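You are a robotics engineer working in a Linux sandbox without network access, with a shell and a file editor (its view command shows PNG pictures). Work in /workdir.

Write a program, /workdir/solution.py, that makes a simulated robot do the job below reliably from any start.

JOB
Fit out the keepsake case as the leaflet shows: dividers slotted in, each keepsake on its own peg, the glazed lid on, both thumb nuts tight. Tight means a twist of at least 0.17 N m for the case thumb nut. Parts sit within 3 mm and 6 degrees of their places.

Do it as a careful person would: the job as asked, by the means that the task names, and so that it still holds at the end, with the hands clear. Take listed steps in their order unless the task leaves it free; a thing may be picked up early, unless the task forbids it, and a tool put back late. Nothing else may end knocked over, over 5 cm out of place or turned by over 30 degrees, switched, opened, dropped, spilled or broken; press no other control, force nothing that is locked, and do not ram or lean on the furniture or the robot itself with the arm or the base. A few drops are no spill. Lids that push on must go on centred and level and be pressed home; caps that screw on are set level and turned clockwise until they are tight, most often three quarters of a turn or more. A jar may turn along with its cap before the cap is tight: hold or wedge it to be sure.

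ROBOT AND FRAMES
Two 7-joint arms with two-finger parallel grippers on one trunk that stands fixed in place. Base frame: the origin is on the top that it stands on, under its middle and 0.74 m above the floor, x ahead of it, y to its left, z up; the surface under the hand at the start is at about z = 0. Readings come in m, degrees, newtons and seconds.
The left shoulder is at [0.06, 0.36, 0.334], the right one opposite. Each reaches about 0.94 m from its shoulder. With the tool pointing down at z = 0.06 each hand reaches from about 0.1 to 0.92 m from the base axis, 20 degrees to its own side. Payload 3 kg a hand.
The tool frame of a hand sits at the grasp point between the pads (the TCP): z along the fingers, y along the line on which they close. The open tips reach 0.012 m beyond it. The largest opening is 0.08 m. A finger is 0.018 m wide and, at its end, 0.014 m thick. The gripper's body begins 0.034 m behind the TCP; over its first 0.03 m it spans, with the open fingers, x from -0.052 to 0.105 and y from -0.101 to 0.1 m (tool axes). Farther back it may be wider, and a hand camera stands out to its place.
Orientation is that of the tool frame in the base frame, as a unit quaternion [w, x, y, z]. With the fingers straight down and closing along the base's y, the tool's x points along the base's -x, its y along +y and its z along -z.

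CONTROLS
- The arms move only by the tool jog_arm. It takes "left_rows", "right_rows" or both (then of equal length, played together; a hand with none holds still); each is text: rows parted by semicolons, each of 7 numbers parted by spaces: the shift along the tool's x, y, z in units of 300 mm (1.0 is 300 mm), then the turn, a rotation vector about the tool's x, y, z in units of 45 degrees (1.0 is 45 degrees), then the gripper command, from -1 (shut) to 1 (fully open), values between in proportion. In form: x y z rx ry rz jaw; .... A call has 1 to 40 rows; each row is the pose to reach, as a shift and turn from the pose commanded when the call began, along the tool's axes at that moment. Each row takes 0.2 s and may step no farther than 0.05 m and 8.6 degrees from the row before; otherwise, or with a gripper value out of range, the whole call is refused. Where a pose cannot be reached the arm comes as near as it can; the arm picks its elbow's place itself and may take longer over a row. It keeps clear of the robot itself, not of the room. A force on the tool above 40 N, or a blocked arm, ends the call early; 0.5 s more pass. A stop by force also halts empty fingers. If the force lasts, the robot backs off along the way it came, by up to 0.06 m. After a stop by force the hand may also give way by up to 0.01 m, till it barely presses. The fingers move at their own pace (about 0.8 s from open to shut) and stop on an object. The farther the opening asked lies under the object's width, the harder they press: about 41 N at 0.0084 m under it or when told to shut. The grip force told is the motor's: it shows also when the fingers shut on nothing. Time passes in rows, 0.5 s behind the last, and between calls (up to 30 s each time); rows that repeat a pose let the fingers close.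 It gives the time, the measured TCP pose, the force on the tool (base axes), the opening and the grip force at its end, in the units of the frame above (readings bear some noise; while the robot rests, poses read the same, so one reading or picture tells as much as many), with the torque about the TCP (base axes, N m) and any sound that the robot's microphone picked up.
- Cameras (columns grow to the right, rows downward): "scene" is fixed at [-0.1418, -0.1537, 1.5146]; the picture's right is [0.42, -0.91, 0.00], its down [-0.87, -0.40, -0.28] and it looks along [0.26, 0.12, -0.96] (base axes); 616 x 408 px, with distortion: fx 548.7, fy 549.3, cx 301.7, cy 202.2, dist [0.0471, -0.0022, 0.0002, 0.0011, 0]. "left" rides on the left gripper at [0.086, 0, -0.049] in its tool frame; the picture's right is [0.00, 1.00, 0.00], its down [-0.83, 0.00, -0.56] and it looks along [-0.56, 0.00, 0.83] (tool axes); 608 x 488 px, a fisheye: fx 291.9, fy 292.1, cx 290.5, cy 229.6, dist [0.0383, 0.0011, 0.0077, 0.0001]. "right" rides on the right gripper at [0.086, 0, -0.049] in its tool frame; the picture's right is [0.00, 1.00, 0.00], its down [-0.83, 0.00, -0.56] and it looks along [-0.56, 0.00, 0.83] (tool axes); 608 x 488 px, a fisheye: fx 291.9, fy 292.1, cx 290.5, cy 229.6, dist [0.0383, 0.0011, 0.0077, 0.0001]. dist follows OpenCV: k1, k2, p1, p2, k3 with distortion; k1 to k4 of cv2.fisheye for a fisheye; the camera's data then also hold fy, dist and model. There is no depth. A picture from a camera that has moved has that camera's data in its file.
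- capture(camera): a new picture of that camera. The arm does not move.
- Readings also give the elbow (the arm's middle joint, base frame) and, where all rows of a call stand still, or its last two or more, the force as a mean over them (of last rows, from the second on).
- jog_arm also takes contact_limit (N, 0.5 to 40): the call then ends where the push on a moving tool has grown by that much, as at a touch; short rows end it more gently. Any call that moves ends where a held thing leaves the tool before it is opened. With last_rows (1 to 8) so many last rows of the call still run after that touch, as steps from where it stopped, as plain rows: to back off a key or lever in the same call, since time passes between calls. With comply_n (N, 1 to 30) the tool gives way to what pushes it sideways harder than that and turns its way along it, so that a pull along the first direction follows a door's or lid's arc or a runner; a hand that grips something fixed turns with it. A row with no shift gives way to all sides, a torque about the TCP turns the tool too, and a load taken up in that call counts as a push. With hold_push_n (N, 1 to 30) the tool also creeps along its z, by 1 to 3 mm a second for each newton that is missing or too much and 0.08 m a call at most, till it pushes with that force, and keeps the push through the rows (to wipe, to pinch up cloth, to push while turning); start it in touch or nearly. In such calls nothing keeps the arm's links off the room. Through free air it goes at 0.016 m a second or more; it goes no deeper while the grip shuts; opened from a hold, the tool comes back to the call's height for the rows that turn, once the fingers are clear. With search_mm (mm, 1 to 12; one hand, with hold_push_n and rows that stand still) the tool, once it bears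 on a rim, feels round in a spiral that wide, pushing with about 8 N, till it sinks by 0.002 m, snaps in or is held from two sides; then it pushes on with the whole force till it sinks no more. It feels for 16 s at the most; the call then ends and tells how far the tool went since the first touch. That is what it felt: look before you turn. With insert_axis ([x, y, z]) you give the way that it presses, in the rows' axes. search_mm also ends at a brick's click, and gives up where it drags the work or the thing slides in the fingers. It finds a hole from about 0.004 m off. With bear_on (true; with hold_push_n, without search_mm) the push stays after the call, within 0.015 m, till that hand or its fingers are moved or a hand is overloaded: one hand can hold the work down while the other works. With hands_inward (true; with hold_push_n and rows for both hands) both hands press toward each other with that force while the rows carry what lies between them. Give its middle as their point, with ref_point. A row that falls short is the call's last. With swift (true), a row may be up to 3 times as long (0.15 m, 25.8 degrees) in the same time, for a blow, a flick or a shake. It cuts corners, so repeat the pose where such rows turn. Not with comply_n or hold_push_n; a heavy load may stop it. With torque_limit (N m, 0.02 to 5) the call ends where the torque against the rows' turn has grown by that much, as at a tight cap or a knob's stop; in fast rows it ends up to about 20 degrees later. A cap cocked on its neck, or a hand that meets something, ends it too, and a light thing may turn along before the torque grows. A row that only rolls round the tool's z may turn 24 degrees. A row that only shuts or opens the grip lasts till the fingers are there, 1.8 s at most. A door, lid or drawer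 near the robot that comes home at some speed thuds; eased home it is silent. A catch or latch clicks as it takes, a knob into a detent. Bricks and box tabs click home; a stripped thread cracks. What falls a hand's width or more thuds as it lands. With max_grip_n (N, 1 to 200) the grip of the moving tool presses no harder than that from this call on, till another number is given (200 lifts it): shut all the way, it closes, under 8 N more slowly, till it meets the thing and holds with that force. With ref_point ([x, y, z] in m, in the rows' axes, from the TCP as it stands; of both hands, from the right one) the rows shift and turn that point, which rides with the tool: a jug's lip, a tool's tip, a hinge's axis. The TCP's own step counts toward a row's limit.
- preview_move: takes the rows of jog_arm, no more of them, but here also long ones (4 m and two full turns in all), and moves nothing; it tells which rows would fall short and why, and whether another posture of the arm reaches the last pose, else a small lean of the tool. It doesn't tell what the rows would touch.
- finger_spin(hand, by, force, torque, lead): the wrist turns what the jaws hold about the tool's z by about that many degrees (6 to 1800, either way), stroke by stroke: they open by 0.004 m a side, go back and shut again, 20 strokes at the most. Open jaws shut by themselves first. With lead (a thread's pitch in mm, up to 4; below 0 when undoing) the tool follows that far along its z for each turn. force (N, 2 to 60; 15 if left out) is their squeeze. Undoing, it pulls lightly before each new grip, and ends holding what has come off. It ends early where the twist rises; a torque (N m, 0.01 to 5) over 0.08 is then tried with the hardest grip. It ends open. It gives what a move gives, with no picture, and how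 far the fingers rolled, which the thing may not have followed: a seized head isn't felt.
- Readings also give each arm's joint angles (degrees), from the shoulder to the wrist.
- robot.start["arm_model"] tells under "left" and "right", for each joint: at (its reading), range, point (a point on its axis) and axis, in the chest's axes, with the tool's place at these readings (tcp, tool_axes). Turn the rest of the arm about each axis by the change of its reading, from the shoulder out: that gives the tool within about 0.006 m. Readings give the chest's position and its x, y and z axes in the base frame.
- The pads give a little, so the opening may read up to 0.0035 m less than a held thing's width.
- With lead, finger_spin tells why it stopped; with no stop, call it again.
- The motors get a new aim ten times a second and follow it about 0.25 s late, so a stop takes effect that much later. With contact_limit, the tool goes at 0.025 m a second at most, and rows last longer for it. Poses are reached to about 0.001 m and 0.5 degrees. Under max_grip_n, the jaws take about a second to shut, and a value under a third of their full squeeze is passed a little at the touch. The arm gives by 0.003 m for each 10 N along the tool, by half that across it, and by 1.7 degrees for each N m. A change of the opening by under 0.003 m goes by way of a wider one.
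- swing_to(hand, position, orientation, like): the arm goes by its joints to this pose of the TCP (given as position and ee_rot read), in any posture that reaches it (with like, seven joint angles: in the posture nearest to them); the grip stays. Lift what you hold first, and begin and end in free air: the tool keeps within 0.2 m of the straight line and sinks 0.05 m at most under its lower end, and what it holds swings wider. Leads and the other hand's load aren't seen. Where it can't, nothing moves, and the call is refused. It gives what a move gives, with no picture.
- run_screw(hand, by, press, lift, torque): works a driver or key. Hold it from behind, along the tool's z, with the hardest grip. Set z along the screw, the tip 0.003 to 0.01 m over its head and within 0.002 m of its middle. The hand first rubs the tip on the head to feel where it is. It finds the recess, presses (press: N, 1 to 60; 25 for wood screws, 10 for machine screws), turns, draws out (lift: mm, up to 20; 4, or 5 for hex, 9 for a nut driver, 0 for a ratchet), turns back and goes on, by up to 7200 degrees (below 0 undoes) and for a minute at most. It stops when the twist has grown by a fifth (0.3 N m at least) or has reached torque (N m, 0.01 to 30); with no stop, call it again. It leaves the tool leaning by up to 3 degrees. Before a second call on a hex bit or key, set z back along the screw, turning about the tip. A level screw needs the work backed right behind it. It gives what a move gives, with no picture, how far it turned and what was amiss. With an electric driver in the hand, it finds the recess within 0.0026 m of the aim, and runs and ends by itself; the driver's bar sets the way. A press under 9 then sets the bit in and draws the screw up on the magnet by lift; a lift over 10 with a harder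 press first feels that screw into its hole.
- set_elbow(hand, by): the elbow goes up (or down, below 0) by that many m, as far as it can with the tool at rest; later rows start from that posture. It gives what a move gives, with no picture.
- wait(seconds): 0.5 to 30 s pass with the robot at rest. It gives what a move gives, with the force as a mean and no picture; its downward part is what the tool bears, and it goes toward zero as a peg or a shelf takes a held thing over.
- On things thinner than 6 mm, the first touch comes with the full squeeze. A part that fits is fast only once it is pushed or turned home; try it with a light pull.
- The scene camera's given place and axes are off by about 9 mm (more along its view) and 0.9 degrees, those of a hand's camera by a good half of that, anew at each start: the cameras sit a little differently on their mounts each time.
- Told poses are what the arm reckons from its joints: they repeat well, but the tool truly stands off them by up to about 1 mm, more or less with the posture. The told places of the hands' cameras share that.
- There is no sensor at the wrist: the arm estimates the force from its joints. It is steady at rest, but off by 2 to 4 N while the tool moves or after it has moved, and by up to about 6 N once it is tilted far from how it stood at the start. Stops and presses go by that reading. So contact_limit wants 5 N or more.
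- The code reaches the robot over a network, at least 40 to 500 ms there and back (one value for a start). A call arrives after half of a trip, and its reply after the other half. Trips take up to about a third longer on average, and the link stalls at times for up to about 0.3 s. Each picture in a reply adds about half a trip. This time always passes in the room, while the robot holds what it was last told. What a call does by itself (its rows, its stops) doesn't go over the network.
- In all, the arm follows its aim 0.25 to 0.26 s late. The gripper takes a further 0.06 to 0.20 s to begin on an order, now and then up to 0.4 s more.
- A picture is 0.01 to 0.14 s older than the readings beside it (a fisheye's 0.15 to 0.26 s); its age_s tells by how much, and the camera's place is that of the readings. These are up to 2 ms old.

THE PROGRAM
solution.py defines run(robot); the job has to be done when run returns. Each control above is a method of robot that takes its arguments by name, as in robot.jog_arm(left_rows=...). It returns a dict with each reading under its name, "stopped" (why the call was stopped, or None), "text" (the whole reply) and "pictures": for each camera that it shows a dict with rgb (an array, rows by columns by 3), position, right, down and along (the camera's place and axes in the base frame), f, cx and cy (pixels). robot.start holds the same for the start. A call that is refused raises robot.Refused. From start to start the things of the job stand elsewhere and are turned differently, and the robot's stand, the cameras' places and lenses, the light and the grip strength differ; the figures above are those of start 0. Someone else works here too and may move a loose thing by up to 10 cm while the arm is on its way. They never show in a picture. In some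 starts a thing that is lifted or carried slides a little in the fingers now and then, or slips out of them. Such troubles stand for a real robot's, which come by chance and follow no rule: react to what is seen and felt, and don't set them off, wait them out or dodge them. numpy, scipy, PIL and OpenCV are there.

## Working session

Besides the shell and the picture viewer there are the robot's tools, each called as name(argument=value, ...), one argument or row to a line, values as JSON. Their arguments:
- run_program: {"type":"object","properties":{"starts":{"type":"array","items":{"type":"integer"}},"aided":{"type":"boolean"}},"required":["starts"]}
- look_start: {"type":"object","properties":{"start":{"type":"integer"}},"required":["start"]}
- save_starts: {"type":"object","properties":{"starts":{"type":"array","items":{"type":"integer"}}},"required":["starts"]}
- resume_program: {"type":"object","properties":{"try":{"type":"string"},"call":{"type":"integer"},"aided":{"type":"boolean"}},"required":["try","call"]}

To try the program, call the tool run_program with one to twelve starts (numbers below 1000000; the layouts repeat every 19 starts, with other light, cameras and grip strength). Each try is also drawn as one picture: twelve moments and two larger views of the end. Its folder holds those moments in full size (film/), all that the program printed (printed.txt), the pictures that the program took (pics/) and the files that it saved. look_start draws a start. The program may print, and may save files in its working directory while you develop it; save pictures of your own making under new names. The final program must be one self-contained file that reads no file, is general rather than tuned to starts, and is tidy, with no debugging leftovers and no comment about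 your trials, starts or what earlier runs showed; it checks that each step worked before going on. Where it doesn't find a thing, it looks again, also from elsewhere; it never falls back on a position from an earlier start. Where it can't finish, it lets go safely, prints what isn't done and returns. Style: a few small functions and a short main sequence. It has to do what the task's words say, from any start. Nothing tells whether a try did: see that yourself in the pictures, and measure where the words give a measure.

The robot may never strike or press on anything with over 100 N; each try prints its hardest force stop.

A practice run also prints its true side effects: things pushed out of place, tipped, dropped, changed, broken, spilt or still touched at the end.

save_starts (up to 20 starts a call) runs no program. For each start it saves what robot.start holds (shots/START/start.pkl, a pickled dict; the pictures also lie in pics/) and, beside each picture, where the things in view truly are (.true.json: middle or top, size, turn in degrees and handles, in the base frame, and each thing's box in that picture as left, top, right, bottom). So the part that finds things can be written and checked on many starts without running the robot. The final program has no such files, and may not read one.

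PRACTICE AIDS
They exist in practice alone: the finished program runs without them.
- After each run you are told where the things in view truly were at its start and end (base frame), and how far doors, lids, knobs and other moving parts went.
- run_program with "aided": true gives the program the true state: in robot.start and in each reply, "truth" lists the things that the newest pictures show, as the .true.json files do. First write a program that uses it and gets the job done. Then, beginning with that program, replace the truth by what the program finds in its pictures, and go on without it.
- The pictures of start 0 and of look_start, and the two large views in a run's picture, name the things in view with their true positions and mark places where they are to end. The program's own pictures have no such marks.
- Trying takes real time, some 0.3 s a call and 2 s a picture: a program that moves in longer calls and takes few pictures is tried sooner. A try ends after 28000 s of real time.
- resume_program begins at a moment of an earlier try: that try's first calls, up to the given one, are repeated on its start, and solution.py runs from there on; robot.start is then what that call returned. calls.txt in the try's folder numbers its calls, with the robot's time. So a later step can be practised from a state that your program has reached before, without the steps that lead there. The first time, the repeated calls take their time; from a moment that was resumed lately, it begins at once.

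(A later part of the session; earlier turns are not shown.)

```bash
cd /workdir/dev; cat p1_geom.py p2_view.py
```

```text
"""Fit out the keepsake case: dividers, keepsakes, lid and thumb nuts, in the leaflet's order.

Lengths are in metres and angles in degrees. A frame is a 4 x 4 matrix; a part's frame sits in the
middle of its underside, with z up. A stance is a tool pose as x, y, z, yaw, pitch, roll, where
all angles zero means fingers down and the camera on the robot's side.
"""
import itertools
from collections import namedtuple
from functools import cached_property

import cv2
import numpy as np
from scipy.ndimage import gaussian_filter, gaussian_filter1d
from scipy.spatial.transform import Rotation

MM = 0.001
UP = np.array([0.0, 0.0, 1.0])
SPOKES = np.array([[np.cos(angle), np.sin(angle), 0] for angle in np.radians(np.arange(0, 360, 6))])


class Trouble(Exception):
    """A step did not work out."""


# ---------------------------------------------------------------- frames

def frame(x=0.0, y=0.0, z=0.0, yaw=0.0, pitch=0.0, roll=0.0):
    result = np.eye(4)
    result[:3, :3] = Rotation.from_euler("ZYX", [yaw, pitch, roll], degrees=True).as_matrix()
    result[:3, 3] = x, y, z
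    return result


def inverse(of):
    return np.linalg.inv(of)


def apply(of, points):
    return np.asarray(points, float) @ of[:3, :3].T + of[:3, 3]


def unit(vectors):
    return vectors / (np.linalg.norm(vectors, axis=-1, keepdims=True) + 1e-12)


def heading(of, axis=0):
    return np.degrees(np.arctan2(of[1, axis], of[0, axis]))


def lean(of):
    return np.degrees(np.arccos(np.clip(of[2, 2], -1, 1)))


def wrap(angle, period=360):
    return (angle + period / 2) % period - period / 2


def level(of, z):
    return frame(*of[:2, 3], z, heading(of))


def apart(one, other):
    """The distance between two frames and the angle between their z axes."""
    between = inverse(one) @ other
    return np.array([np.linalg.norm(between[:3, 3]), lean(between)])


FINGERS_DOWN = frame(pitch=180)


def tool_frame(stance):
    return frame(*stance) @ FINGERS_DOWN


def stance_of(tool, near_yaw=0.0):
    yaw, pitch, roll = Rotation.from_matrix((tool @ FINGERS_DOWN)[:3, :3]).as_euler("ZYX", degrees=True)
    return np.array([*tool[:3, 3], near_yaw + wrap(yaw - near_yaw), pitch, roll])


# ---------------------------------------------------------------- shapes (sizes given in mm)

class Block:
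    """A box with boxes cut out of it; each is (middle x, middle y, length, width, bottom, top)."""

    def __init__(self, box, *cuts):
        boxes = np.array([box, *cuts], float) * MM
        self.middles = np.c_[boxes[:, :2], boxes[:, 4:].mean(1)]
        self.halves = np.c_[boxes[:, 2:4], boxes[:, 5] - boxes[:, 4]] / 2
        self.height = boxes[0, 5]
        self.points, self.tangents = self._creases()

    def distance(self, points):
        """Roughly how far points are outside; below zero inside."""
        each = [np.max(np.abs(points - middle) - half, axis=-1) for middle, half in zip(self.middles, self.halves)]
        return np.max([each[0], *(-cut for cut in each[1:])], axis=0)

    def edges(self, eye):
        return self.points, self.tangents

    def skin(self, spacing=0.005):
        """Points on the faces of the uncut box."""
        middle, half = self.middles[0], self.halves[0]
        steps = np.stack(np.meshgrid(*(np.linspace(-1, 1, int(2 * h / spacing) + 2) for h in half)), axis=-1).reshape(-1, 3)
        return middle + half * steps[np.abs(steps).max(1) == 1]

    def _creases(self):
        points, tangents = [], []
        signs = np.array(list(itertools.product((-1, 1), repeat=2)))
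        lows, highs = self.middles - self.halves, self.middles + self.halves
        lows, highs = np.maximum(lows, lows[0]), np.minimum(highs, highs[0])
        for (middle, half), axis, sign in itertools.product(zip((lows + highs) / 2, (highs - lows) / 2), range(3), signs):
            along, *across = np.roll(np.eye(3), -axis, axis=0)
            count = int(np.clip(half[axis] / (2.5 * MM), 5, 40))
            line = middle + (np.linspace(-1, 1, 2 * count + 1)[1::2, None] * along + sign @ across) * half
            solid = (self.distance(line[:, None] + signs @ across * 0.1 * MM) < 0).sum(1)
            points.extend(line[solid % 2 == 1])
            tangents.extend([along] * np.sum(solid % 2))
        return np.array(points), np.array(tangents)


class Turned:
    """A solid of revolution; its profile is a row of (radius, height) from the foot up."""

    def __init__(self, *profile):
        self.radii, self.heights = np.array(profile, float).T * MM
        self.height, self.radius = self.heights[-1], self.radii.max()

    def radius_at(self, height):
        return np.interp(height, self.heights, self.radii)

    def distance(self, points):
        height = points[..., 2]
        aside = np.hypot(points[..., 0], points[..., 1]) - self.radius_at(height)
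        return np.max([aside, -height, height - self.height], axis=0)

    def skin(self):
        return np.vstack([radius * SPOKES[::5] + height * UP for radius, height in zip(self.radii, self.heights)])

    def edges(self, eye):
        """Points on the outline as seen from eye, with the outline's direction."""
        points = [radius * SPOKES + height * UP for radius, height in zip(self.radii, self.heights)]
        tangents = [np.cross(UP, SPOKES)] * len(points)
        for low, high in itertools.pairwise(np.c_[self.radii, self.heights]):
            flare, rise = high - low
            grazing = (low[0] + flare * (eye[2] - low[1]) / rise) / (np.hypot(*eye[:2]) + 1e-9)
            for side in (-1, 1) if abs(grazing) < 1 else ():
                angle = np.arctan2(eye[1], eye[0]) + side * np.arccos(grazing)
                plane = np.array([[np.cos(angle), np.sin(angle), 0], UP])
                share = np.linspace(0, 1, int(np.hypot(flare, rise) / MM) + 2)[1:-1, None]
                points.append((low + share * (high - low)) @ plane)
                tangents.append(np.tile(unit((high - low) @ plane), (len(share), 1)))
        points, tangents = np.vstack(points), np.vstack(tangents)
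        behind = ~blocked(self, points, 2 * points - eye, 0.04)
        return points[behind], tangents[behind]


class Assembly:
    """Shapes that belong together, each with its frame."""

    def __init__(self, *members):
        self.members = members

    def distance(self, points):
        return np.min([shape.distance(apply(inverse(pose), points)) for shape, pose in self.members], axis=0)

    def skin(self):
        return np.vstack([apply(pose, shape.skin()) for shape, pose in self.members])

    def edges(self, eye):
        each = [(pose, *shape.edges(apply(inverse(pose), eye))) for shape, pose in self.members]
        return (np.vstack([apply(pose, points) for pose, points, _ in each]),
                np.vstack([tangents @ pose[:3, :3].T for pose, _, tangents in each]))


def blocked(shape, points, eye, length=0.1):
    """Whether shape stands in the first stretch of the way from each point to eye."""
    way = length * np.linspace(0.1, 1, 48)[:, None] ** 2
    return shape.distance(points[:, None] + unit(eye - points)[:, None] * way).min(1) < -0.1 * MM


MAT_Z = 0.009
FLOOR, RIM, PEG_TOP, STUD_TOP, STUD_X = 0.008, 0.049, 0.0155, 0.073, 0.133
DIVIDER_HEIGHT, LID_HEIGHT, CELL = 0.026, 0.016, 0.062
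CASE = Block((0, 0, 288, 148, 0, 49), (0, 0, 244, 120, 8, 100))
LONG_DIVIDER = Block((0, 0, 249, 4, 0, 26), *[(x, 0, 4.8, 5, 12.7, 27) for x in (-62, 0, 62)])
SHORT_DIVIDER = Block((0, 0, 124.8, 4, 0, 26), (0, 0, 4.8, 5, -1, 13.3))
LID = Block((0, 0, 288, 148, 0, 16), (0, 0, 244, 116, -40, 56))
STUDS = Assembly(*[(Turned((6, 49), (6, 73)), frame(x)) for x in (-STUD_X, STUD_X)])
HOLDER = Block((0, 0, 18, 22, 0, 11))
MAT = Block((0, 0, 350, 700, 0, 9))
LEAFLET = Block((100, 0, 200, 420, 0, 323))
WALL = Block((272, 0, 200, 3000, 0, 900))
ARM_BASE = Assembly((Turned((78, 0), (72, 140), (65, 200), (65, 420)), frame()),
                    (Block((-80, 0, 150, 190, 0, 120)), frame()))
MAST = Assembly((Turned((52, 0), (52, 30), (25, 31), (25, 600)), frame(-0.02)), (Block((-20, 0, 120, 50, 0, 115)), frame()))
SHAPES = {
    "urchin shell": Turned((8.5, 0), (13.5, 3.4), (15, 7), (15, 11.3), (13.3, 16.4), (9.2, 19.7), (3, 22)),
    "pine cone": Turned((7, 0), (11, 4.7), (13.4, 13.6), (12.4, 21.2), (8.1, 30), (3.1, 37)),
    "thread reel": Turned((12.3, 0), (13, 0.7), (13, 3), (11.7, 3.4), (11.7, 28.6), (13, 29), (13, 31.3), (12.3, 32)),
    "table bell": Turned((13.7, 0), (14, 1.2), (11.2, 4.5), (9.8, 17.5), (3, 23.5), (2.8, 29), (4.6, 31.1), (1.8, 36)),
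    "bottle cork": Turned((11.9, 0), (10.4, 18.1), (13.4, 20.9), (13.6, 29.3), (7.8, 35)),
    "chess pawn": Turned((12.3, 0), (12.9, 6.5), (7.5, 10.5), (4.8, 22), (9.8, 23.3), (5.4, 24.5), (8.1, 30.5), (7.2, 35.5), (2.5, 38)),
    "toy lighthouse": Turned((12.3, 0), (8.6, 25.5), (10.5, 25.8), (10.5, 27), (6.4, 27.2), (7.1, 31.8), (0.7, 38)),
    "painted egg": Turned((5.9, 0), (10.4, 3.5), (12.4, 8.2), (13.2, 14.8), (12.3, 21.3), (9.7, 27.8), (5.7, 32.6), (1, 35)),
    "thumb nut": Turned((11.5, 0), (12.3, 0.8), (12.3, 9.2), (11.5, 10)),
}


# ---------------------------------------------------------------- pictures

CAMERA_MOUNT = frame(0.086, 0, -0.049) @ frame(pitch=-34.2) @ frame(yaw=90)


def finger_thickness(z):
    """A finger's thickness at a place along the tool's z."""
    return np.interp(z, [-0.021, -0.005], [0.0236, 0.013])


class View:
    """A picture of a hand's fisheye camera; error is how the camera really sits on its mount."""

    def __init__(self, picture, gap, error):
        self.image = picture["rgb"].astype(np.float32)
        self.focal = np.array([picture["f"], picture["fy"]])
        self.centre = np.array([picture["cx"], picture["cy"]])
        self.lens = [*picture["dist"][::-1], 1.0]
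        self.told = frame(*picture["position"])
        self.told[:3, :3] = Rotation.from_matrix(np.c_[picture["right"], picture["down"], picture["along"]]).as_matrix()
        self.tool = self.told @ inverse(CAMERA_MOUNT)
        self.camera = self.told @ error
        self.gap = gap

    def project(self, points):
        local = apply(inverse(self.camera), points)
        aside = np.hypot(local[..., 0], local[..., 1]) + 1e-12
        angle = np.arctan2(aside, local[..., 2])
        return local[..., :2] * (angle * np.polyval(self.lens, angle ** 2) / aside)[..., None] * self.focal + self.centre

    def sees(self, points):
        """Whether points are in the picture and not behind the hand itself."""
        pixels = self.project(points)
        seen = np.all((pixels > 4) & (pixels < np.array(self.image.shape[1::-1]) - 5), axis=-1)
        seen &= np.linalg.norm((pixels - self.centre) / self.focal, axis=-1) < 1.08
        eye = apply(inverse(self.tool), self.camera[:3, 3])
        way = apply(inverse(self.tool), points) - eye
        for x in (-0.009, -0.003, 0.003, 0.009):
            share = (x - eye[0]) / np.minimum(way[..., 0], -1e-9)
            out, z = np.abs(eye[1] + share * way[..., 1]) - self.gap / 2, eye[2] + share * way[..., 2]
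            finger = (out > -MM) & (out < finger_thickness(z) + 3 * MM) & (z < 0.013)
            seen &= ~((share < 1) & (finger | (z < -0.031)))
        return seen


def sample(image, pixels):
    flat = pixels.reshape(-1, pixels.shape[-2], 2).astype(np.float32)
    return cv2.remap(image, flat, None, cv2.INTER_LINEAR).reshape(pixels.shape[:-1] + image.shape[2:])


# ---------------------------------------------------------------- fitting shapes to edges

Fit = namedtuple("Fit", "pose support count")
SCAN = np.arange(-24, 24.1, 0.25)


def edge_scan(shape, pose, view, in_front=()):
    """The shape's visible edge points, their picture normals, and the edge strength along those."""
    eye = apply(inverse(pose), view.camera[:3, 3])
    points, tangents = shape.edges(eye)
    seen = view.sees(apply(pose, points))
    seen[seen] = ~blocked(shape, points[seen], eye)
    for other, other_pose in in_front:
        into = inverse(other_pose) @ pose
        seen[seen] = ~blocked(other, apply(into, points[seen]), apply(into, eye), 0.15)
    points, tangents = points[seen], tangents[seen]
    if len(points) < 3:
        return np.zeros((0, 3)), np.zeros((0, 2)), np.zeros((0, len(SCAN)))
    pixels = view.project(apply(pose, points))
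    along = unit(view.project(apply(pose, points + 0.1 * MM * tangents)) - pixels)
    normals = along[:, ::-1] * [-1, 1]
    line = pixels[:, None] + SCAN[:, None] * normals[:, None]
    colours = np.mean([sample(view.image, line + shift * along[:, None]) for shift in (-1, 0, 1)], axis=0)
    return points, normals, 4 * np.linalg.norm(gaussian_filter1d(colours, 2.5, axis=1, order=1), axis=2)


def scan_index(offsets):
    return np.clip(np.rint((offsets - SCAN[0]) * 4).astype(int), 2, len(SCAN) - 3)


def best_step(slopes, strength, now, reach):
    """The change of parameters that puts most points on edges, by a search that narrows down."""
    chance, rows, step = np.random.default_rng(0), np.arange(len(slopes)), np.zeros(len(now))
    for spread in np.geomspace(reach / 2, 0.4, 8):
        score = gaussian_filter1d(strength / (strength + 8), 4 * min(spread / 3, 1.2), axis=1)
        scatter = np.linalg.inv(slopes.T @ slopes / (len(rows) * spread ** 2) + np.eye(len(now)))
        tries = np.vstack([step, chance.multivariate_normal(step, scatter, 500)])
        merit = score[rows, scan_index(tries @ slopes.T)].mean(1) - 0.002 * np.sum((now + tries) ** 2, axis=1)
        step = tries[np.argsort(-merit)[:4]].mean(0)
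    return step


def nearest_edges(strength, offsets):
    """The edge next to each offset, to a fraction of a pixel, and whether there is one."""
    rows = np.arange(len(offsets))
    peaks = (strength >= np.roll(strength, 1, 1)) & (strength >= np.roll(strength, -1, 1))
    at = scan_index(SCAN[np.argmax(peaks * strength * np.exp(-0.5 * (SCAN - offsets[:, None]) ** 2), axis=1)])
    before, peak, after = (strength[rows, at + shift] for shift in (-1, 0, 1))
    found = SCAN[at] + 0.125 * np.clip((after - before) / (2 * peak - before - after + 1e-9), -1, 1)
    return found, (peak > 3) & (np.abs(found - offsets) < 2)


def fit_edges(shape, views, pose_in, spread, reaches, in_front=()):
    """Parameters that lay the shape's edges on those in the views; pose_in(view, parameters) places it."""
    spread = np.array(spread, float)
    now, probes = np.zeros(len(spread)), np.eye(len(spread)) * 1e-3
    for reach in reaches:
        slopes, strength = [], []
        for view in views:
            points, normals, scan = edge_scan(shape, pose_in(view, now * spread), view, in_front)
            base, *moved = (view.project(apply(pose_in(view, (now + probe) * spread), points)) for probe in (0, *probes))
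            slopes.append(np.sum((np.array(moved) - base) * normals, axis=2).T / 1e-3)
            strength.append(scan)
        slopes, strength = np.vstack(slopes), np.vstack(strength)
        if len(slopes) < 12:
            return now * spread, 0.0, 0
        step = best_step(slopes, strength, now, reach) if reach > 1 else 0 * now
        for _ in range(6):
            found, there = nearest_edges(strength, slopes @ step)
            weights = there / (1 + ((found - slopes @ step) / 0.5) ** 2)
            step = np.linalg.solve(slopes.T * weights @ slopes + np.eye(len(now)), slopes.T @ (weights * found) - now)
        now += step
    return now * spread, np.mean(there & (np.abs(found - slopes @ step) < 1)), len(slopes)


def fit(shape, guess, views, shift_mm, turn_deg, reaches=(8, 3, 1), in_front=(), about=0.0):
    """Refine a pose that is known to within shift_mm along its axes and turn_deg about them."""
    def pose_in(_, p):
        return guess @ frame(z=about) @ frame(*p[:3], *p[:2:-1]) @ frame(z=-about)

    spread = np.r_[np.broadcast_to(shift_mm, 3) * MM, np.broadcast_to(turn_deg, 3)]
    found, support, count = fit_edges(shape, views, pose_in, spread, reaches, in_front)
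    return Fit(pose_in(None, found), support, count)


def fit_mount(views, case):
    """The camera's error on its mount and the case's pose, from uncorrected views of the case."""
    def pose_in(view, p):
        return view.told @ inverse(view.told @ frame(*p[:6])) @ guess @ frame(*p[6:])

    chance = np.random.default_rng(0)
    spread = [6 * MM, 6 * MM, 9 * MM, 0.8, 0.8, 0.8, 6 * MM, 6 * MM, 0.2 * MM, 2]
    for _ in range(16):
        guess = case @ frame(*chance.normal(size=4) * [7 * MM, 7 * MM, 0, 1])
        found, support, _ = fit_edges(CASE, views, pose_in, spread, (20, 10, 4, 1, 1))
        if support > 0.75:
            return frame(*found[:6]), guess @ frame(*found[6:])
    raise Trouble("the pictures of the case do not agree")
```

```bash
cd /workdir/dev; cat p3_find.py p4_arm.py
```

```text
# ---------------------------------------------------------------- finding things by their paint

PAINTS = {
    "mat": [(105, 116, 119)],
    "pale wood": [(180, 157, 125), (128, 113, 92)],
    "cork": [(170, 134, 91), (115, 85, 52)],
    "brass": [(140, 112, 48), (190, 187, 125)],
    "brown": [(66, 48, 37)],
    "black": [(36, 37, 39), (70, 73, 80)],
    "white": [(172, 171, 167)],
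    "red": [(130, 43, 42), (168, 100, 96), (172, 140, 135)],
    "blue": [(80, 123, 163)],
    "violet": [(139, 112, 158)],
}
GRID = 0.004
TABLE = np.stack(np.meshgrid(np.arange(-0.04, 0.76, GRID), np.arange(-0.5, 0.74, GRID), indexing="ij"), axis=-1)
Find = namedtuple("Find", "gain share pose")


def tone(rgb):
    """Brightness, redness and blueness, in units of how much they vary on one paint."""
    return np.log(np.float32(rgb) + 10) @ np.float32([[1.1, 20, 0], [1.1, -20, -20], [1.1, 0, 20]])


def balanced(image):
    """The picture's tones, freed of the light and colour cast that show on the mat and the table."""
    tones = tone(cv2.GaussianBlur(image, (0, 0), 0.8))
    off = tones[::8, ::8, None] - tone([PAINTS["mat"][0], PAINTS["pale wood"][0]])
    cast = 0 * off[:, :, 0]
    for leeway in (2.0, 1.3, 1.0):
        weights = np.exp(-0.6 * np.sum(((off - cast[:, :, None]) / [leeway, 1, 1]) ** 2, axis=-1, keepdims=True))
        sums = [gaussian_filter(each.sum(2), (5, 5, 0)) + 0.2 * each.mean((0, 1, 2)) for each in (weights * off, weights)]
        cast = sums[0] / (sums[1] + 1e-9)
    return tones - cv2.resize(np.float32(cast), tones.shape[1::-1])


class Sight:
    """How much each pixel of a view speaks for each paint rather than for bare ground, from -1 to 1."""

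    def __init__(self, view, known, mat=None):
        self.view, tones = view, balanced(view.image)
        odds = np.stack([sum((1 + np.sum((tones - shade) ** 2, axis=-1) / 8) ** -6 for shade in tone(shades))
                         for shades in PAINTS.values()], axis=-1)
        odds /= odds.sum(-1, keepdims=True)
        self.votes = np.float16(odds - odds[..., :2].sum(-1, keepdims=True))
        self.votes[..., :2] += odds[..., :2]
        self.open = np.ones(tones.shape[:2], np.uint8)
        if mat is not None:
            outline = apply(mat, SPOKES / np.abs(SPOKES).max(1, keepdims=True) * (MAT.halves[0] - 5 * MM) + MAT_Z * UP)
            on_mat = cv2.fillPoly(0 * self.open, [np.int32(view.project(outline))], 1)
            self.votes[..., 1] *= on_mat
        for shape, pose in known:
            self.cover(shape, pose)

    def cover(self, shape, pose):
        """Silence the pixels that a known thing takes up."""
        pixels = self.view.project(apply(pose, shape.skin()))
        pixels = pixels[np.linalg.norm(pixels - self.view.centre, axis=1) < 1.4 * self.view.focal[0]]
        if len(pixels):
            cv2.fillConvexPoly(self.open, cv2.convexHull(np.int32(pixels.round())), 0)

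    def vote(self, points, paints):
        """The votes for paints at points, and whether there are any."""
        column, row = np.moveaxis(np.clip(self.view.project(points) + 0.5, 0, np.array(self.open.shape[::-1]) - 1).astype(int), -1, 0)
        return self.votes[row, column, paints] * self.open[row, column], self.open[row, column]


class Kind:
    """A shape with its coats, each (paint, from which height in mm), and the poses in which it may rest."""

    def __init__(self, name, shape, *coats, role="keepsake", hold=0, waist=0, handles=((0, 0, 0),), gap=None, force=20, entry=7.5, home=4.5):
        self.name, self.shape, self.coats, self.role, self.force = name, shape, coats, role, force
        self.round = isinstance(shape, Turned)
        self.turns = range(0, 360, 15 if self.round else 180)
        self.middle, self.skin = frame(z=shape.height / 2), shape.skin()
        self.hold, self.waist, self.entry, self.home = hold * MM, waist * MM, entry * MM, home * MM
        self.hover = self.entry + (0.042 if role == "keepsake" else 0.009)
        self.handles = np.array(handles) * [MM, MM, 1]
        self.gap = gap * MM if gap else 2 * shape.radius + 0.01

    @cached_property
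    def surface(self):
        """Points spread evenly over the surface, their normals and their paints."""
        step = MM if self.round else 2 * MM
        axes = [np.arange(low - 1.7 * step, high + 2 * step, step) for low, high in zip(self.skin.min(0), self.skin.max(0))]
        points = np.stack(np.meshgrid(*axes, indexing="ij"), axis=-1)
        distance = self.shape.distance(points)
        slope = np.stack(np.gradient(distance, step), axis=-1)
        depth = distance / (np.linalg.norm(slope, axis=-1) + 1e-9)
        near = np.argwhere(np.abs(depth) < step / 2)
        picked = tuple(near[np.random.default_rng(0).choice(len(near), 300, replace=False)].T)
        normals = unit(slope[picked])
        points = points[picked] - depth[picked][:, None] * normals
        paints, starts = zip(*self.coats)
        coat = np.searchsorted(starts[1:], points[:, 2] / MM)
        return points, normals, np.array([list(PAINTS).index(paint) for paint in paints])[coat]


def likeness(kind, poses, sights):
    """For poses near each other: the net share of a thing's surface that shows its paint, and its share of what is seen."""
    points, normals, paints = kind.surface
    turns = poses[:, :3, :3].transpose(0, 2, 1)
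    points, normals = points @ turns + poses[:, None, :3, 3], normals @ turns
    gain, area, looks = np.zeros(len(poses)), 0, 1
    for sight in sights:
        seen = sight.view.sees(points[0])
        if seen.any():
            facing = np.maximum(0, np.sum(unit(sight.view.camera[:3, 3] - poses[:, None, :3, 3]) * normals[:, seen], axis=-1))
            votes, counted = sight.vote(points[:, seen], paints[seen])
            gain += np.sum(facing * votes, axis=1)
            area += np.sum(facing * counted, axis=1)
            looks += counted[0].sum() / len(seen)
    return gain / (looks * len(paints)), gain / (area + 0.03 * len(paints))


def settled(kind, poses, ground):
    """Poses let down until they touch the ground."""
    skin = kind.skin if kind.round else kind.surface[0]
    points = skin @ poses[:, :3, :3].transpose(0, 2, 1) + poses[:, None, :3, 3]
    poses[:, 2, 3] -= np.min(points[..., 2] - ground(points), axis=1)
    return poses


def climb(kind, seeds, sights, ground, turns):
    """The best pose near the seeds, by keeping the best of ever smaller random changes."""
    chance, poses = np.random.default_rng(0), np.array(seeds)
    for spread in np.geomspace(1, 0.15, 8):
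        tries = poses[chance.integers(len(poses), size=100)] @ kind.middle
        change = Rotation.from_rotvec(chance.normal(size=(100, 3)) * turns * spread, degrees=True)
        tries[:, :3, :3] = change.as_matrix() @ tries[:, :3, :3]
        tries[:, :2, 3] += chance.normal(size=(100, 2)) * 5 * MM * spread
        poses = settled(kind, np.concatenate([poses, tries @ inverse(kind.middle)]), ground)
        gain, share = likeness(kind, poses, sights)
        best = np.argsort(-gain)[:6]
        found, poses = Find(gain[best[0]], share[best[0]], poses[best[0]]), poses[best]
    return found


def rough_poses(kind, spot, sights, ground):
    """The ways in which a thing may rest with its middle at about spot; the first is upright."""
    def tipped(yaws, pitch):
        return [frame(*spot[:3, 3], yaw, pitch) @ inverse(kind.middle) for yaw in yaws]

    if not kind.round:
        uneven = np.ptp(ground(apply(spot, kind.skin))) > 0
        return [climb(kind, [spot @ inverse(kind.middle)], sights, ground, (0.5 * uneven, 0.5 * uneven, 3))]
    found = [climb(kind, tipped([0], 0), sights, ground, 0)]
    if found[0].share > -0.25:
        spot = found[0].pose @ kind.middle
        found.append(climb(kind, tipped(range(0, 360, 20), 92), sights, ground, (3, 3, 12)))
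        found.append(climb(kind, tipped([heading(found[1].pose, 2) + 180], 92), sights, ground, (3, 3, 8)))
        found.append(climb(kind, tipped([0], 180), sights, ground, 0))
        if np.ptp(ground(spot[:3, 3] + 0.016 * SPOKES)) > 0:
            found.append(climb(kind, tipped(range(0, 360, 20), 25), sights, ground, (6, 6, 12)))
    return found


def likely_spots(kind, sights):
    """Frames for a thing's middle where the table, seen from above, shows its paints in its outline; best first."""
    height = kind.shape.height / 2 if kind.round else kind.shape.height - 3 * MM
    points = np.dstack([TABLE, np.full(TABLE.shape[:2], MAT_Z + height)])
    paints = {list(PAINTS).index(paint) for paint, _ in kind.coats if paint != "pale wood" or not kind.round}
    total, looks = 0, 1
    for sight in sights:
        seen = sight.view.sees(points)
        votes, counted = zip(*(sight.vote(points, paint) for paint in paints))
        total, looks = total + seen * np.max(votes, axis=0), looks + seen * counted[0]
    half = int(np.linalg.norm(kind.skin, axis=1).max() / GRID) + 6
    patch = np.dstack([*np.mgrid[-half:half + 1, -half:half + 1] * GRID, np.full((2 * half + 1,) * 2, height)])
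    yaws, fits = [0] if kind.round else range(-180, 0, 3), []
    for yaw in yaws:
        distance = kind.shape.distance(apply(frame(yaw=-yaw), patch))
        inside, around = distance < 3 * MM, (distance > 0.012) & (distance < 0.022)
        fits.append(cv2.filter2D(np.float32(total / looks), -1, inside / inside.sum() - around / around.sum()))
    best = np.max(fits, axis=0)
    for peak in sorted(zip(*np.nonzero(best == cv2.dilate(best, np.ones((9, 9))))), key=lambda peak: -best[peak]):
        yield frame(*TABLE[peak], MAT_Z + kind.shape.height / 2, yaws[np.argmax([each[peak] for each in fits])])


def sharpen(kind, pose, views, in_front):
    """A resting thing's pose, fitted to its edges."""
    if kind.round:
        shift, turn = ((2.5, 2.5, 0.4), (0.05, 0.05, 0.01)) if lean(pose) < 1 else (1.5, (3, 3, 0.01))
    else:
        shift, turn = (3, 3, 0.4), (0.05, 0.05, 1.5) if lean(pose) < 0.5 else (1, 1, 1.5)
    return fit(kind.shape, pose, views, shift, turn, in_front=in_front, about=kind.shape.height / 2)


def examine(kind, spot, sights, ground, in_front):
    """The pose near spot that paint and edges bear out best, with its merit; no pose if there is none."""
    best, rough = (0, None), rough_poses(kind, spot, sights, ground)
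    for each in rough:
        if each.share > 0.15 and each.gain > 0.6 * max(other.gain for other in rough):
            sharp = sharpen(kind, each.pose, [sight.view for sight in sights], in_front)
            merit = each.gain * each.share * sharp.support ** (4 if kind.round else 1) * (1.6 if each is rough[0] else 1)
            if merit > best[0] and sharp.support > 0.45:
                best = merit, sharp.pose
    return best


KINDS = {kind.name: kind for kind in [
    Kind("case", CASE, ("black", 0), ("white", 7.5), ("black", 8.5), role="ground", gap=80),
    Kind("mat", MAT, ("mat", 0), role="ground", gap=80),
    Kind("long divider", LONG_DIVIDER, ("pale wood", 0), role="divider", hold=26, handles=[(17, 0, 0)], gap=24, force=200, entry=41, home=9),
    Kind("short divider", SHORT_DIVIDER, ("pale wood", 0), role="divider", hold=26, handles=[(22, 0, 0)], gap=24, force=200, entry=41, home=9),
    Kind("lid", LID, ("cork", 0), role="lid", hold=17.5, handles=[(0, 66, 0), (0, 66, 180)], gap=36, force=200, entry=24),
    Kind("urchin shell", SHAPES["urchin shell"], ("violet", 0), hold=22, waist=10),
    Kind("pine cone", SHAPES["pine cone"], ("brown", 0), hold=25, waist=20),
    Kind("thread reel", SHAPES["thread reel"], ("pale wood", 0), ("red", 3), hold=33, waist=24),
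    Kind("table bell", SHAPES["table bell"], ("brass", 0), hold=33, waist=24),
    Kind("bottle cork", SHAPES["bottle cork"], ("cork", 0), hold=33, waist=24),
    Kind("chess pawn", SHAPES["chess pawn"], ("black", 0), hold=32, waist=25),
    Kind("toy lighthouse", SHAPES["toy lighthouse"], ("white", 0), ("red", 7), ("white", 12), ("black", 27.1), ("red", 31.5), hold=31, waist=23),
    Kind("painted egg", SHAPES["painted egg"], ("blue", 0), hold=26, waist=18),
    Kind("thumb nut", SHAPES["thumb nut"], ("brass", 0), role="nut", hold=15.5, waist=5, force=40, entry=8, home=10),
]}


# ---------------------------------------------------------------- arms

OPEN = 0.08
SLACK = np.array([0.5 * MM] * 3 + [0.3] * 3)


def rows_between(stances, step, turn):
    """Stances along straight lines through the given ones, no farther apart than step and turn."""
    rows = []
    for start, end in itertools.pairwise(np.array(stances, float)):
        count = np.ceil(max(np.linalg.norm((end - start)[:3]) / step, np.abs(end - start)[3:].sum() / turn) - 1e-6)
        rows.extend(np.linspace(start, end, int(count) + 1)[1:])
    return rows or [stances[-1]]


def raised(stance, by):
    return stance + [0, 0, by, 0, 0, 0]


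class Arm:
    """One arm. Its measured stance (at) stays within SLACK of the one last asked for (aim)."""

    def __init__(self, robot, side):
        self.robot, self.side = robot, side
        self.sign = 1 if side == "left" else -1
        self.shoulder = np.array(robot.start["arm_model"][side]["point"][0][:2])
        self.gap, self.mount = OPEN, None
        self.read(robot.start)
        self.aim = self.at

    def read(self, reply):
        w, *xyz = reply[self.side + "_ee_rot"]
        self.tool = frame(*reply[self.side + "_position"])
        self.tool[:3, :3] = Rotation.from_quat([*xyz, w]).as_matrix()
        self.at = self.stance(self.tool)
        self.opening = reply[self.side + "_opening"]
        return reply

    def polar(self, point):
        x, y = point[:2] - self.shoulder
        return np.array([np.hypot(x, y), np.degrees(np.arctan2(y, x))])

    def easy_yaw(self, point):
        """The yaw at which the wrist is in the middle of its range."""
        return self.polar(point)[1] - 45 * self.sign

    def stance(self, tool):
        return stance_of(tool, self.easy_yaw(tool[:3, 3]))

    def strain(self, stance):
        """A cost for how near a stance is to the limits of reach and of the wrist."""
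        wrist = apply(tool_frame(stance), [0, 0, -0.21])
        radius, twist = self.polar(wrist)[0], abs(stance[3] - self.easy_yaw(stance))
        if twist > 152 or not 0.24 < radius < 0.82:
            return np.inf
        return (twist / 110) ** 4 + 30 * max(0, 0.32 - radius, radius - 0.7)

    def text(self, rows):
        moves = [inverse(tool_frame(self.aim)) @ tool_frame(row) for row in rows]
        numbers = [(*move[:3, 3] / 0.3, *Rotation.from_matrix(move[:3, :3]).as_rotvec(degrees=True) / 45,
                    2 * self.gap / OPEN - 1) for move in moves]
        return {self.side + "_rows": "; ".join(" ".join(f"{value:.6f}" for value in row) for row in numbers)}

    def jog(self, rows, **options):
        """Play rows; tells whether they all ran."""
        for first in range(0, len(rows), 40):
            chunk = rows[first:first + 40]
            stopped = self.read(self.robot.jog_arm(**self.text(chunk), **options))["stopped"]
            astray = np.any(np.abs(self.at - chunk[-1]) > 16 * SLACK)
            self.aim = self.at if stopped or astray else chunk[-1]
            if "left the tool" in str(stopped):
                raise Trouble("it slipped out of the fingers")
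            if stopped or astray:
                return False
        return True

    def move(self, *stances, step=0.04, turn=8.0, **options):
        """Go in straight lines through free air."""
        if not self.jog(rows_between([self.aim, *stances], step, turn), **options):
            raise Trouble(f"the {self.side} hand did not get through")
        self.aim = self.at + np.clip(self.aim - self.at, -SLACK, SLACK)

    def arc(self, start, end):
        """Stances from start to end that swing round the shoulder."""
        ends = [np.r_[self.polar(stance), stance[2:]] for stance in (start, end)]
        count = int(np.linalg.norm((end - start)[:3]) / 0.038) + 2
        return [np.r_[self.shoulder + apply(frame(yaw=azimuth), [radius, 0, 0])[:2], rest]
                for radius, azimuth, *rest in np.linspace(*ends, count)]

    def reaches(self, stances):
        rows = rows_between([self.aim, *stances], 0.04, 12)
        rows = [rows[index] for index in np.unique(np.linspace(0, len(rows) - 1, 40).round().astype(int))]
        return "every row is in reach" in self.robot.preview_move(**self.text(rows))

    def grip(self, gap, force=200):
        self.gap = float(np.clip(gap, 0, OPEN))
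        self.jog([self.aim] * 3, max_grip_n=force)

    def lower(self, stance, step, limit):
        """Feel down to stance; tells how much higher the hand stays."""
        self.jog(rows_between([self.aim, raised(stance, -2 * MM)], step, 8), contact_limit=limit)
        return self.at[2] - stance[2]

    def look(self):
        self.read(self.robot.wait(seconds=0.5))
        picture = self.robot.capture(camera=self.side)["pictures"][self.side]
        return View(picture, self.opening, np.eye(4) if self.mount is None else self.mount)
```

```bash
cd /workdir/dev; cat p5_bench.py p6_survey.py
```

```text
# ---------------------------------------------------------------- the bench and the room on it

HAND_BODY = np.vstack([Block(box).skin(spacing * MM) for *box, spacing in [
    (0, 0, 30, 202, -36, -34, 5), (0, 0, 46, 202, -105, -44, 10), (-38, 0, 28, 32, -46, -45, 5), (84, 0, 24, 26, -45, -40, 5),
    (26, 0, 158, 36, -100, -55, 12), (0, 0, 110, 110, -300, -105, 25)]])
Move = namedtuple("Move", "cost arm stances plan")


def hand_points(gap):
    fingers = [(x, side * (gap / 2 + out * finger_thickness(z)), z) for z in np.linspace(-0.033, 0.012, 16)
               for x in (-0.009, 0, 0.009) for side in (-1, 1) for out in (0, 0.5, 1)]
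    return np.vstack([fingers, HAND_BODY])


class Thing:
    """A loose thing with its seat in the case; its pose is None while nobody knows where it is."""

    def __init__(self, name, seat=None):
        self.name, self.kind, self.shape, self.seat = name, KINDS[name], KINDS[name].shape, seat
        self.pose, self.seated, self.doubtful, self.misses = None, False, False, 0


class Bench:
    """Both arms and all that stands on the table. One arm works at a time; the other is parked."""

    def __init__(self, robot, parts):
        self.robot, self.parts = robot, parts
        self.arms = [Arm(robot, "left"), Arm(robot, "right")]
        self.case, self.mat, self.walls = Thing("case"), None, []
        self.fixtures = [(MAST, frame()), *[(ARM_BASE, frame(*arm.shoulder)) for arm in self.arms]]
        self.load, self.in_hand, self.width = None, None, 0.0
        self.unsure = False

    def place_case(self, pose):
        self.case.pose = level(pose, MAT_Z)
        for part in self.parts:
            if part.seated:
                part.pose = self.case.pose @ part.seat

    def outfit(self):
        """The case with the dividers and the lid that it has so far."""
        return Assembly((CASE, frame()), *[(part.shape, part.seat) for part in self.parts if part.seated and not part.kind.round])

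    def obstacles(self, without=None):
        things = [thing for thing in (self.case, *self.parts) if thing.pose is not None]
        studs = [] if self.case.pose is None else [(STUDS, self.case.pose)]
        return self.fixtures + studs + [(thing.shape, thing.pose) for thing in things if thing not in (without, self.load)]

    def in_front(self, of):
        """What may hide a part of a thing."""
        return self.obstacles(of) + [(MAT, self.mat @ frame(z=-MM))]

    def ground(self, points):
        """The height of the mat or the table under points."""
        if self.mat is None:
            return MAT_Z
        return MAT_Z * np.all(np.abs(apply(inverse(self.mat), points)[..., :2]) < MAT.halves[0, :2], axis=-1)

    def clearance(self, points, without=None):
        return np.min([shape.distance(apply(inverse(pose), points)) for shape, pose in self.obstacles(without) + self.walls], axis=0)

    def room(self, points, without=None):
        """How far points stay from all that stands about; below zero if they touch it or the ground."""
        if np.any(points[:, 2] < self.ground(points) + 0.4 * MM):
            return -1.0
        return self.clearance(points, without).min()

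    def cramp(self, tools, gap, without=None):
        """A cost for how tight it gets for the hand at these tool frames."""
        points = hand_points(gap)
        room = self.room(np.vstack([apply(tool, points) for tool in tools]), without)
        return 4 * np.exp(-room / 0.006) if room > MM else np.inf

    def hidden(self, part, tool):
        """Whether something stands between the camera and the part's foot."""
        return self.room(np.linspace((part.pose @ part.kind.middle)[:3, 3], (tool @ CAMERA_MOUNT)[:3, 3], 30), part) < 0.012

    def route(self, arm, stance):
        """The lowest roomy way for the hand and its load to go up, over, and down to stance."""
        points = hand_points(arm.gap)[::2]
        if self.load:
            points = np.vstack([points, apply(self.in_hand, self.load.kind.skin[::3])])
        ways = []
        for height, turn_first in itertools.product((0.12, 0.16, 0.22, 0.29, 0.36), (None, True, False)):
            start, end = (raised(at, max(0, height - at[2])) for at in (arm.aim, stance))
            bend = start if turn_first is None else np.r_[start[:3], end[3:]] if turn_first else np.r_[end[:3], start[3:]]
            way = arm.arc(start, bend) + arm.arc(bend, end)
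            passed = np.vstack([apply(tool_frame(row), points) for row in rows_between(way, 0.05, 15)])
            ways.append((self.room(passed), way + [stance]))
            if ways[-1][0] > 0.012:
                break
        return max(ways, key=lambda way: way[0])[1]

    def travel(self, stance):
        self.arm.move(*self.route(self.arm, stance))

    def park(self):
        self.travel(np.array([0.40, 0.55 * self.arm.sign, 0.38, 0, 0, 0]))

    def use(self, arm):
        if arm is not self.arm:
            self.park()
            self.arm = arm

    def choose(self, options, arms=None, gap=None):
        """Of options (cost, tool frames to pass, plan), go to the start of the best one that an arm can do.

        arms gives each arm that may be used a cost; without it, the working arm goes on.
        """
        moves = []
        for (cost, tools, plan), (arm, extra) in itertools.product(options, (arms or {self.arm: 0}).items()):
            stances = [arm.stance(tool) for tool in tools]
            strain = max(arm.strain(stance) for stance in stances)
            moves.append(Move(cost + extra + strain + 0.7 * (arm is not self.arm), arm, stances, plan))
        for move in sorted((move for move in moves if move.cost < 50), key=lambda move: move.cost)[:30]:
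            self.use(move.arm)
            move.arm.gap = gap or move.arm.gap
            route = self.route(move.arm, move.stances[0])
            if move.arm.reaches(route + move.stances):
                move.arm.move(*route)
                return move
        raise Trouble("no hand finds room to get there")


# ---------------------------------------------------------------- looking round

LOOKOUTS = [
    {"left": [(0.44, 0.45, 0.30, 0, 25), (0.42, 0.15, 0.30, 0, 25), (0.30, 0.0, 0.30, -10, 35)],
     "right": [(0.49, -0.17, 0.30, 0, 25), (0.30, -0.08, 0.30, 10, 35), (0.30, 0.12, 0.30, 10, 35)]},
    {"left": [(0.36, 0.55, 0.24, 30, 25), (0.52, 0.48, 0.24, 0, 0), (0.42, 0.22, 0.22, -30, 25), (0.20, 0.08, 0.22, -80, 15)],
     "right": [(0.54, -0.28, 0.22, 45, 0), (0.40, -0.30, 0.22, 0, 25), (0.42, 0.0, 0.22, 30, 25), (0.20, -0.08, 0.22, 80, 15)]},
]


def look_from(bench, stances):
    views = []
    for tool in map(tool_frame, stances):
        try:
            bench.choose([(bench.cramp([tool], OPEN), [tool], None)], gap=OPEN)
            views.append(bench.arm.look())
        except Trouble as trouble:
            print("No look from there:", trouble)
    return views


def search(bench, thing, sights):
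    """Look for a thing all over the table; its pose becomes None if it is not to be seen."""
    kind, thing.pose = thing.kind, None
    free = (spot for spot in likely_spots(kind, sights) if not kind.round or bench.room(spot[None, :3, 3]) > 4 * MM)
    found = [examine(kind, spot, sights, bench.ground, bench.obstacles()) for spot in itertools.islice(free, 4)]
    thing.pose = max(found, key=lambda each: each[0])[1]
    thing.doubtful = thing.pose is not None and kind.round and lean(thing.pose) > 1


def calibrate(bench, views):
    """Learn how the working arm's camera sits on its mount, from pictures of the case."""
    arm, kind, case = bench.arm, bench.case.kind, bench.case.pose
    if case is None:
        sights = [Sight(view, bench.fixtures) for view in views]
        rough = [rough_poses(kind, spot, sights, bench.ground)[0] for spot in itertools.islice(likely_spots(kind, sights), 3)]
        case = level(max(rough, key=lambda each: each.gain).pose, MAT_Z)
    (x, y), side = case[:2, 3], -arm.sign
    stances = [(x + 0.04, y, 0.2, 0, 15), (x + 0.01, y, 0.11, 0, 10), (x, y + side * 0.045, 0.12, side * 90),
               (x - 0.02, y, 0.11, side * 180)]
    arm.mount, case = fit_mount(look_from(bench, stances), case)
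    bench.place_case(case @ frame(yaw=180 * (np.sin(np.radians(heading(case))) > 0)))
    for view in views:
        view.camera = view.told @ arm.mount


def find_mat(bench, views):
    """Find the mat, and with it the leaflet and the wall behind it."""
    kind, sights = KINDS["mat"], [Sight(view, bench.obstacles()) for view in views]
    rough, = rough_poses(kind, next(likely_spots(kind, sights)), sights, lambda points: 0)
    bench.mat = fit(MAT, level(rough.pose, 0), views, (8, 8, 0.1), (0.01, 0.01, 2), (12, 4, 1), bench.obstacles()).pose
    behind = frame(*bench.mat[:2, 3], 0, wrap(heading(bench.mat), 180)) @ frame(0.1855)
    bench.fixtures.append((LEAFLET, behind @ frame(z=0.005, pitch=30)))
    bench.walls.append((WALL, behind))


def make_out(bench, views):
    """Find the case, and all loose parts that do not show where they were."""
    if bench.mat is None:
        find_mat(bench, views)
    sights = [Sight(view, bench.fixtures, bench.mat) for view in views]
    case = fit(bench.outfit(), bench.case.pose, views, (3, 3, 0.5), (0.1, 0.1, 1))
    if case.support < 0.5:
        search(bench, bench.case, sights)
        case = case._replace(pose=case.pose if bench.case.pose is None else bench.case.pose)
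    bench.place_case(case.pose)
    for part in bench.parts:
        if part.pose is not None and not part.seated and likeness(part.kind, part.pose[None], sights)[1] < 0.3:
            part.pose = None
    for sight, (shape, pose) in itertools.product(sights, bench.obstacles()[len(bench.fixtures):]):
        sight.cover(shape, pose)
    for part in sorted((part for part in bench.parts if part.pose is None), key=lambda part: -len(part.kind.skin) * (not part.kind.round)):
        search(bench, part, sights)
        for sight in sights if part.pose is not None else ():
            sight.cover(part.shape, part.pose)


def survey(bench):
    """Look over the table with both hands; if something is missing, look from elsewhere and begin afresh."""
    views, bench.unsure = [], False
    for lookouts in LOOKOUTS:
        for part in bench.parts if views else ():
            part.pose = part.pose if part.seated else None
        for arm in sorted(bench.arms, key=lambda arm: arm is not bench.arm):
            bench.use(arm)
            seen = look_from(bench, lookouts[arm.side])
            if arm.mount is None:
                calibrate(bench, seen)
            views += seen
        make_out(bench, views)
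        if all(part.pose is not None for part in bench.parts):
            return


def note_holders(bench):
    """The dividers stand in little blocks that stay behind."""
    for part in bench.parts:
        if "divider" in part.name and part.pose is not None:
            bench.fixtures += [(HOLDER, part.pose @ frame(side * 0.72 * part.shape.halves[0, 0])) for side in (-1, 1)]


def viewpoints(bench, part, views):
    """Places from which to look at a part, the cheaper the more they differ from those of the views so far."""
    for yaw, pitch in itertools.product(range(0, 360, 30), (-15, 0, 20)):
        tool = tool_frame([*(part.pose @ part.kind.middle)[:3, 3], yaw, pitch]) @ frame(z=-0.07 if part.kind.round else -0.14)
        alike = sum(max(0, 1 - apart(tool @ CAMERA_MOUNT, view.told)[0] / 0.16) for view in views)
        yield bench.cramp([tool], OPEN) + 4 * bench.hidden(part, tool) + 6 * alike + abs(pitch) / 60, [tool], None


def look_closer(bench, part):
    """Look from three sides at where a part was, and find anew where and how it rests."""
    views, before = [], part.pose @ part.kind.middle
    for arms in (dict.fromkeys(bench.arms, 0), None, None):
        bench.choose(viewpoints(bench, part, views), arms, OPEN)
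        views.append(bench.arm.look())
    search(bench, part, [Sight(view, bench.obstacles(part), bench.mat) for view in views])
    part.doubtful = part.doubtful and apart(before, part.pose @ part.kind.middle)[0] > 0.03


def locate(bench, part):
    """Make sure where and how a part rests."""
    for _ in range(4):
        if part.pose is None or bench.unsure:
            survey(bench)
        if part.pose is not None and part.doubtful:
            look_closer(bench, part)
        if part.pose is not None and not part.doubtful:
            return
    raise Trouble("it is nowhere to be seen")
```

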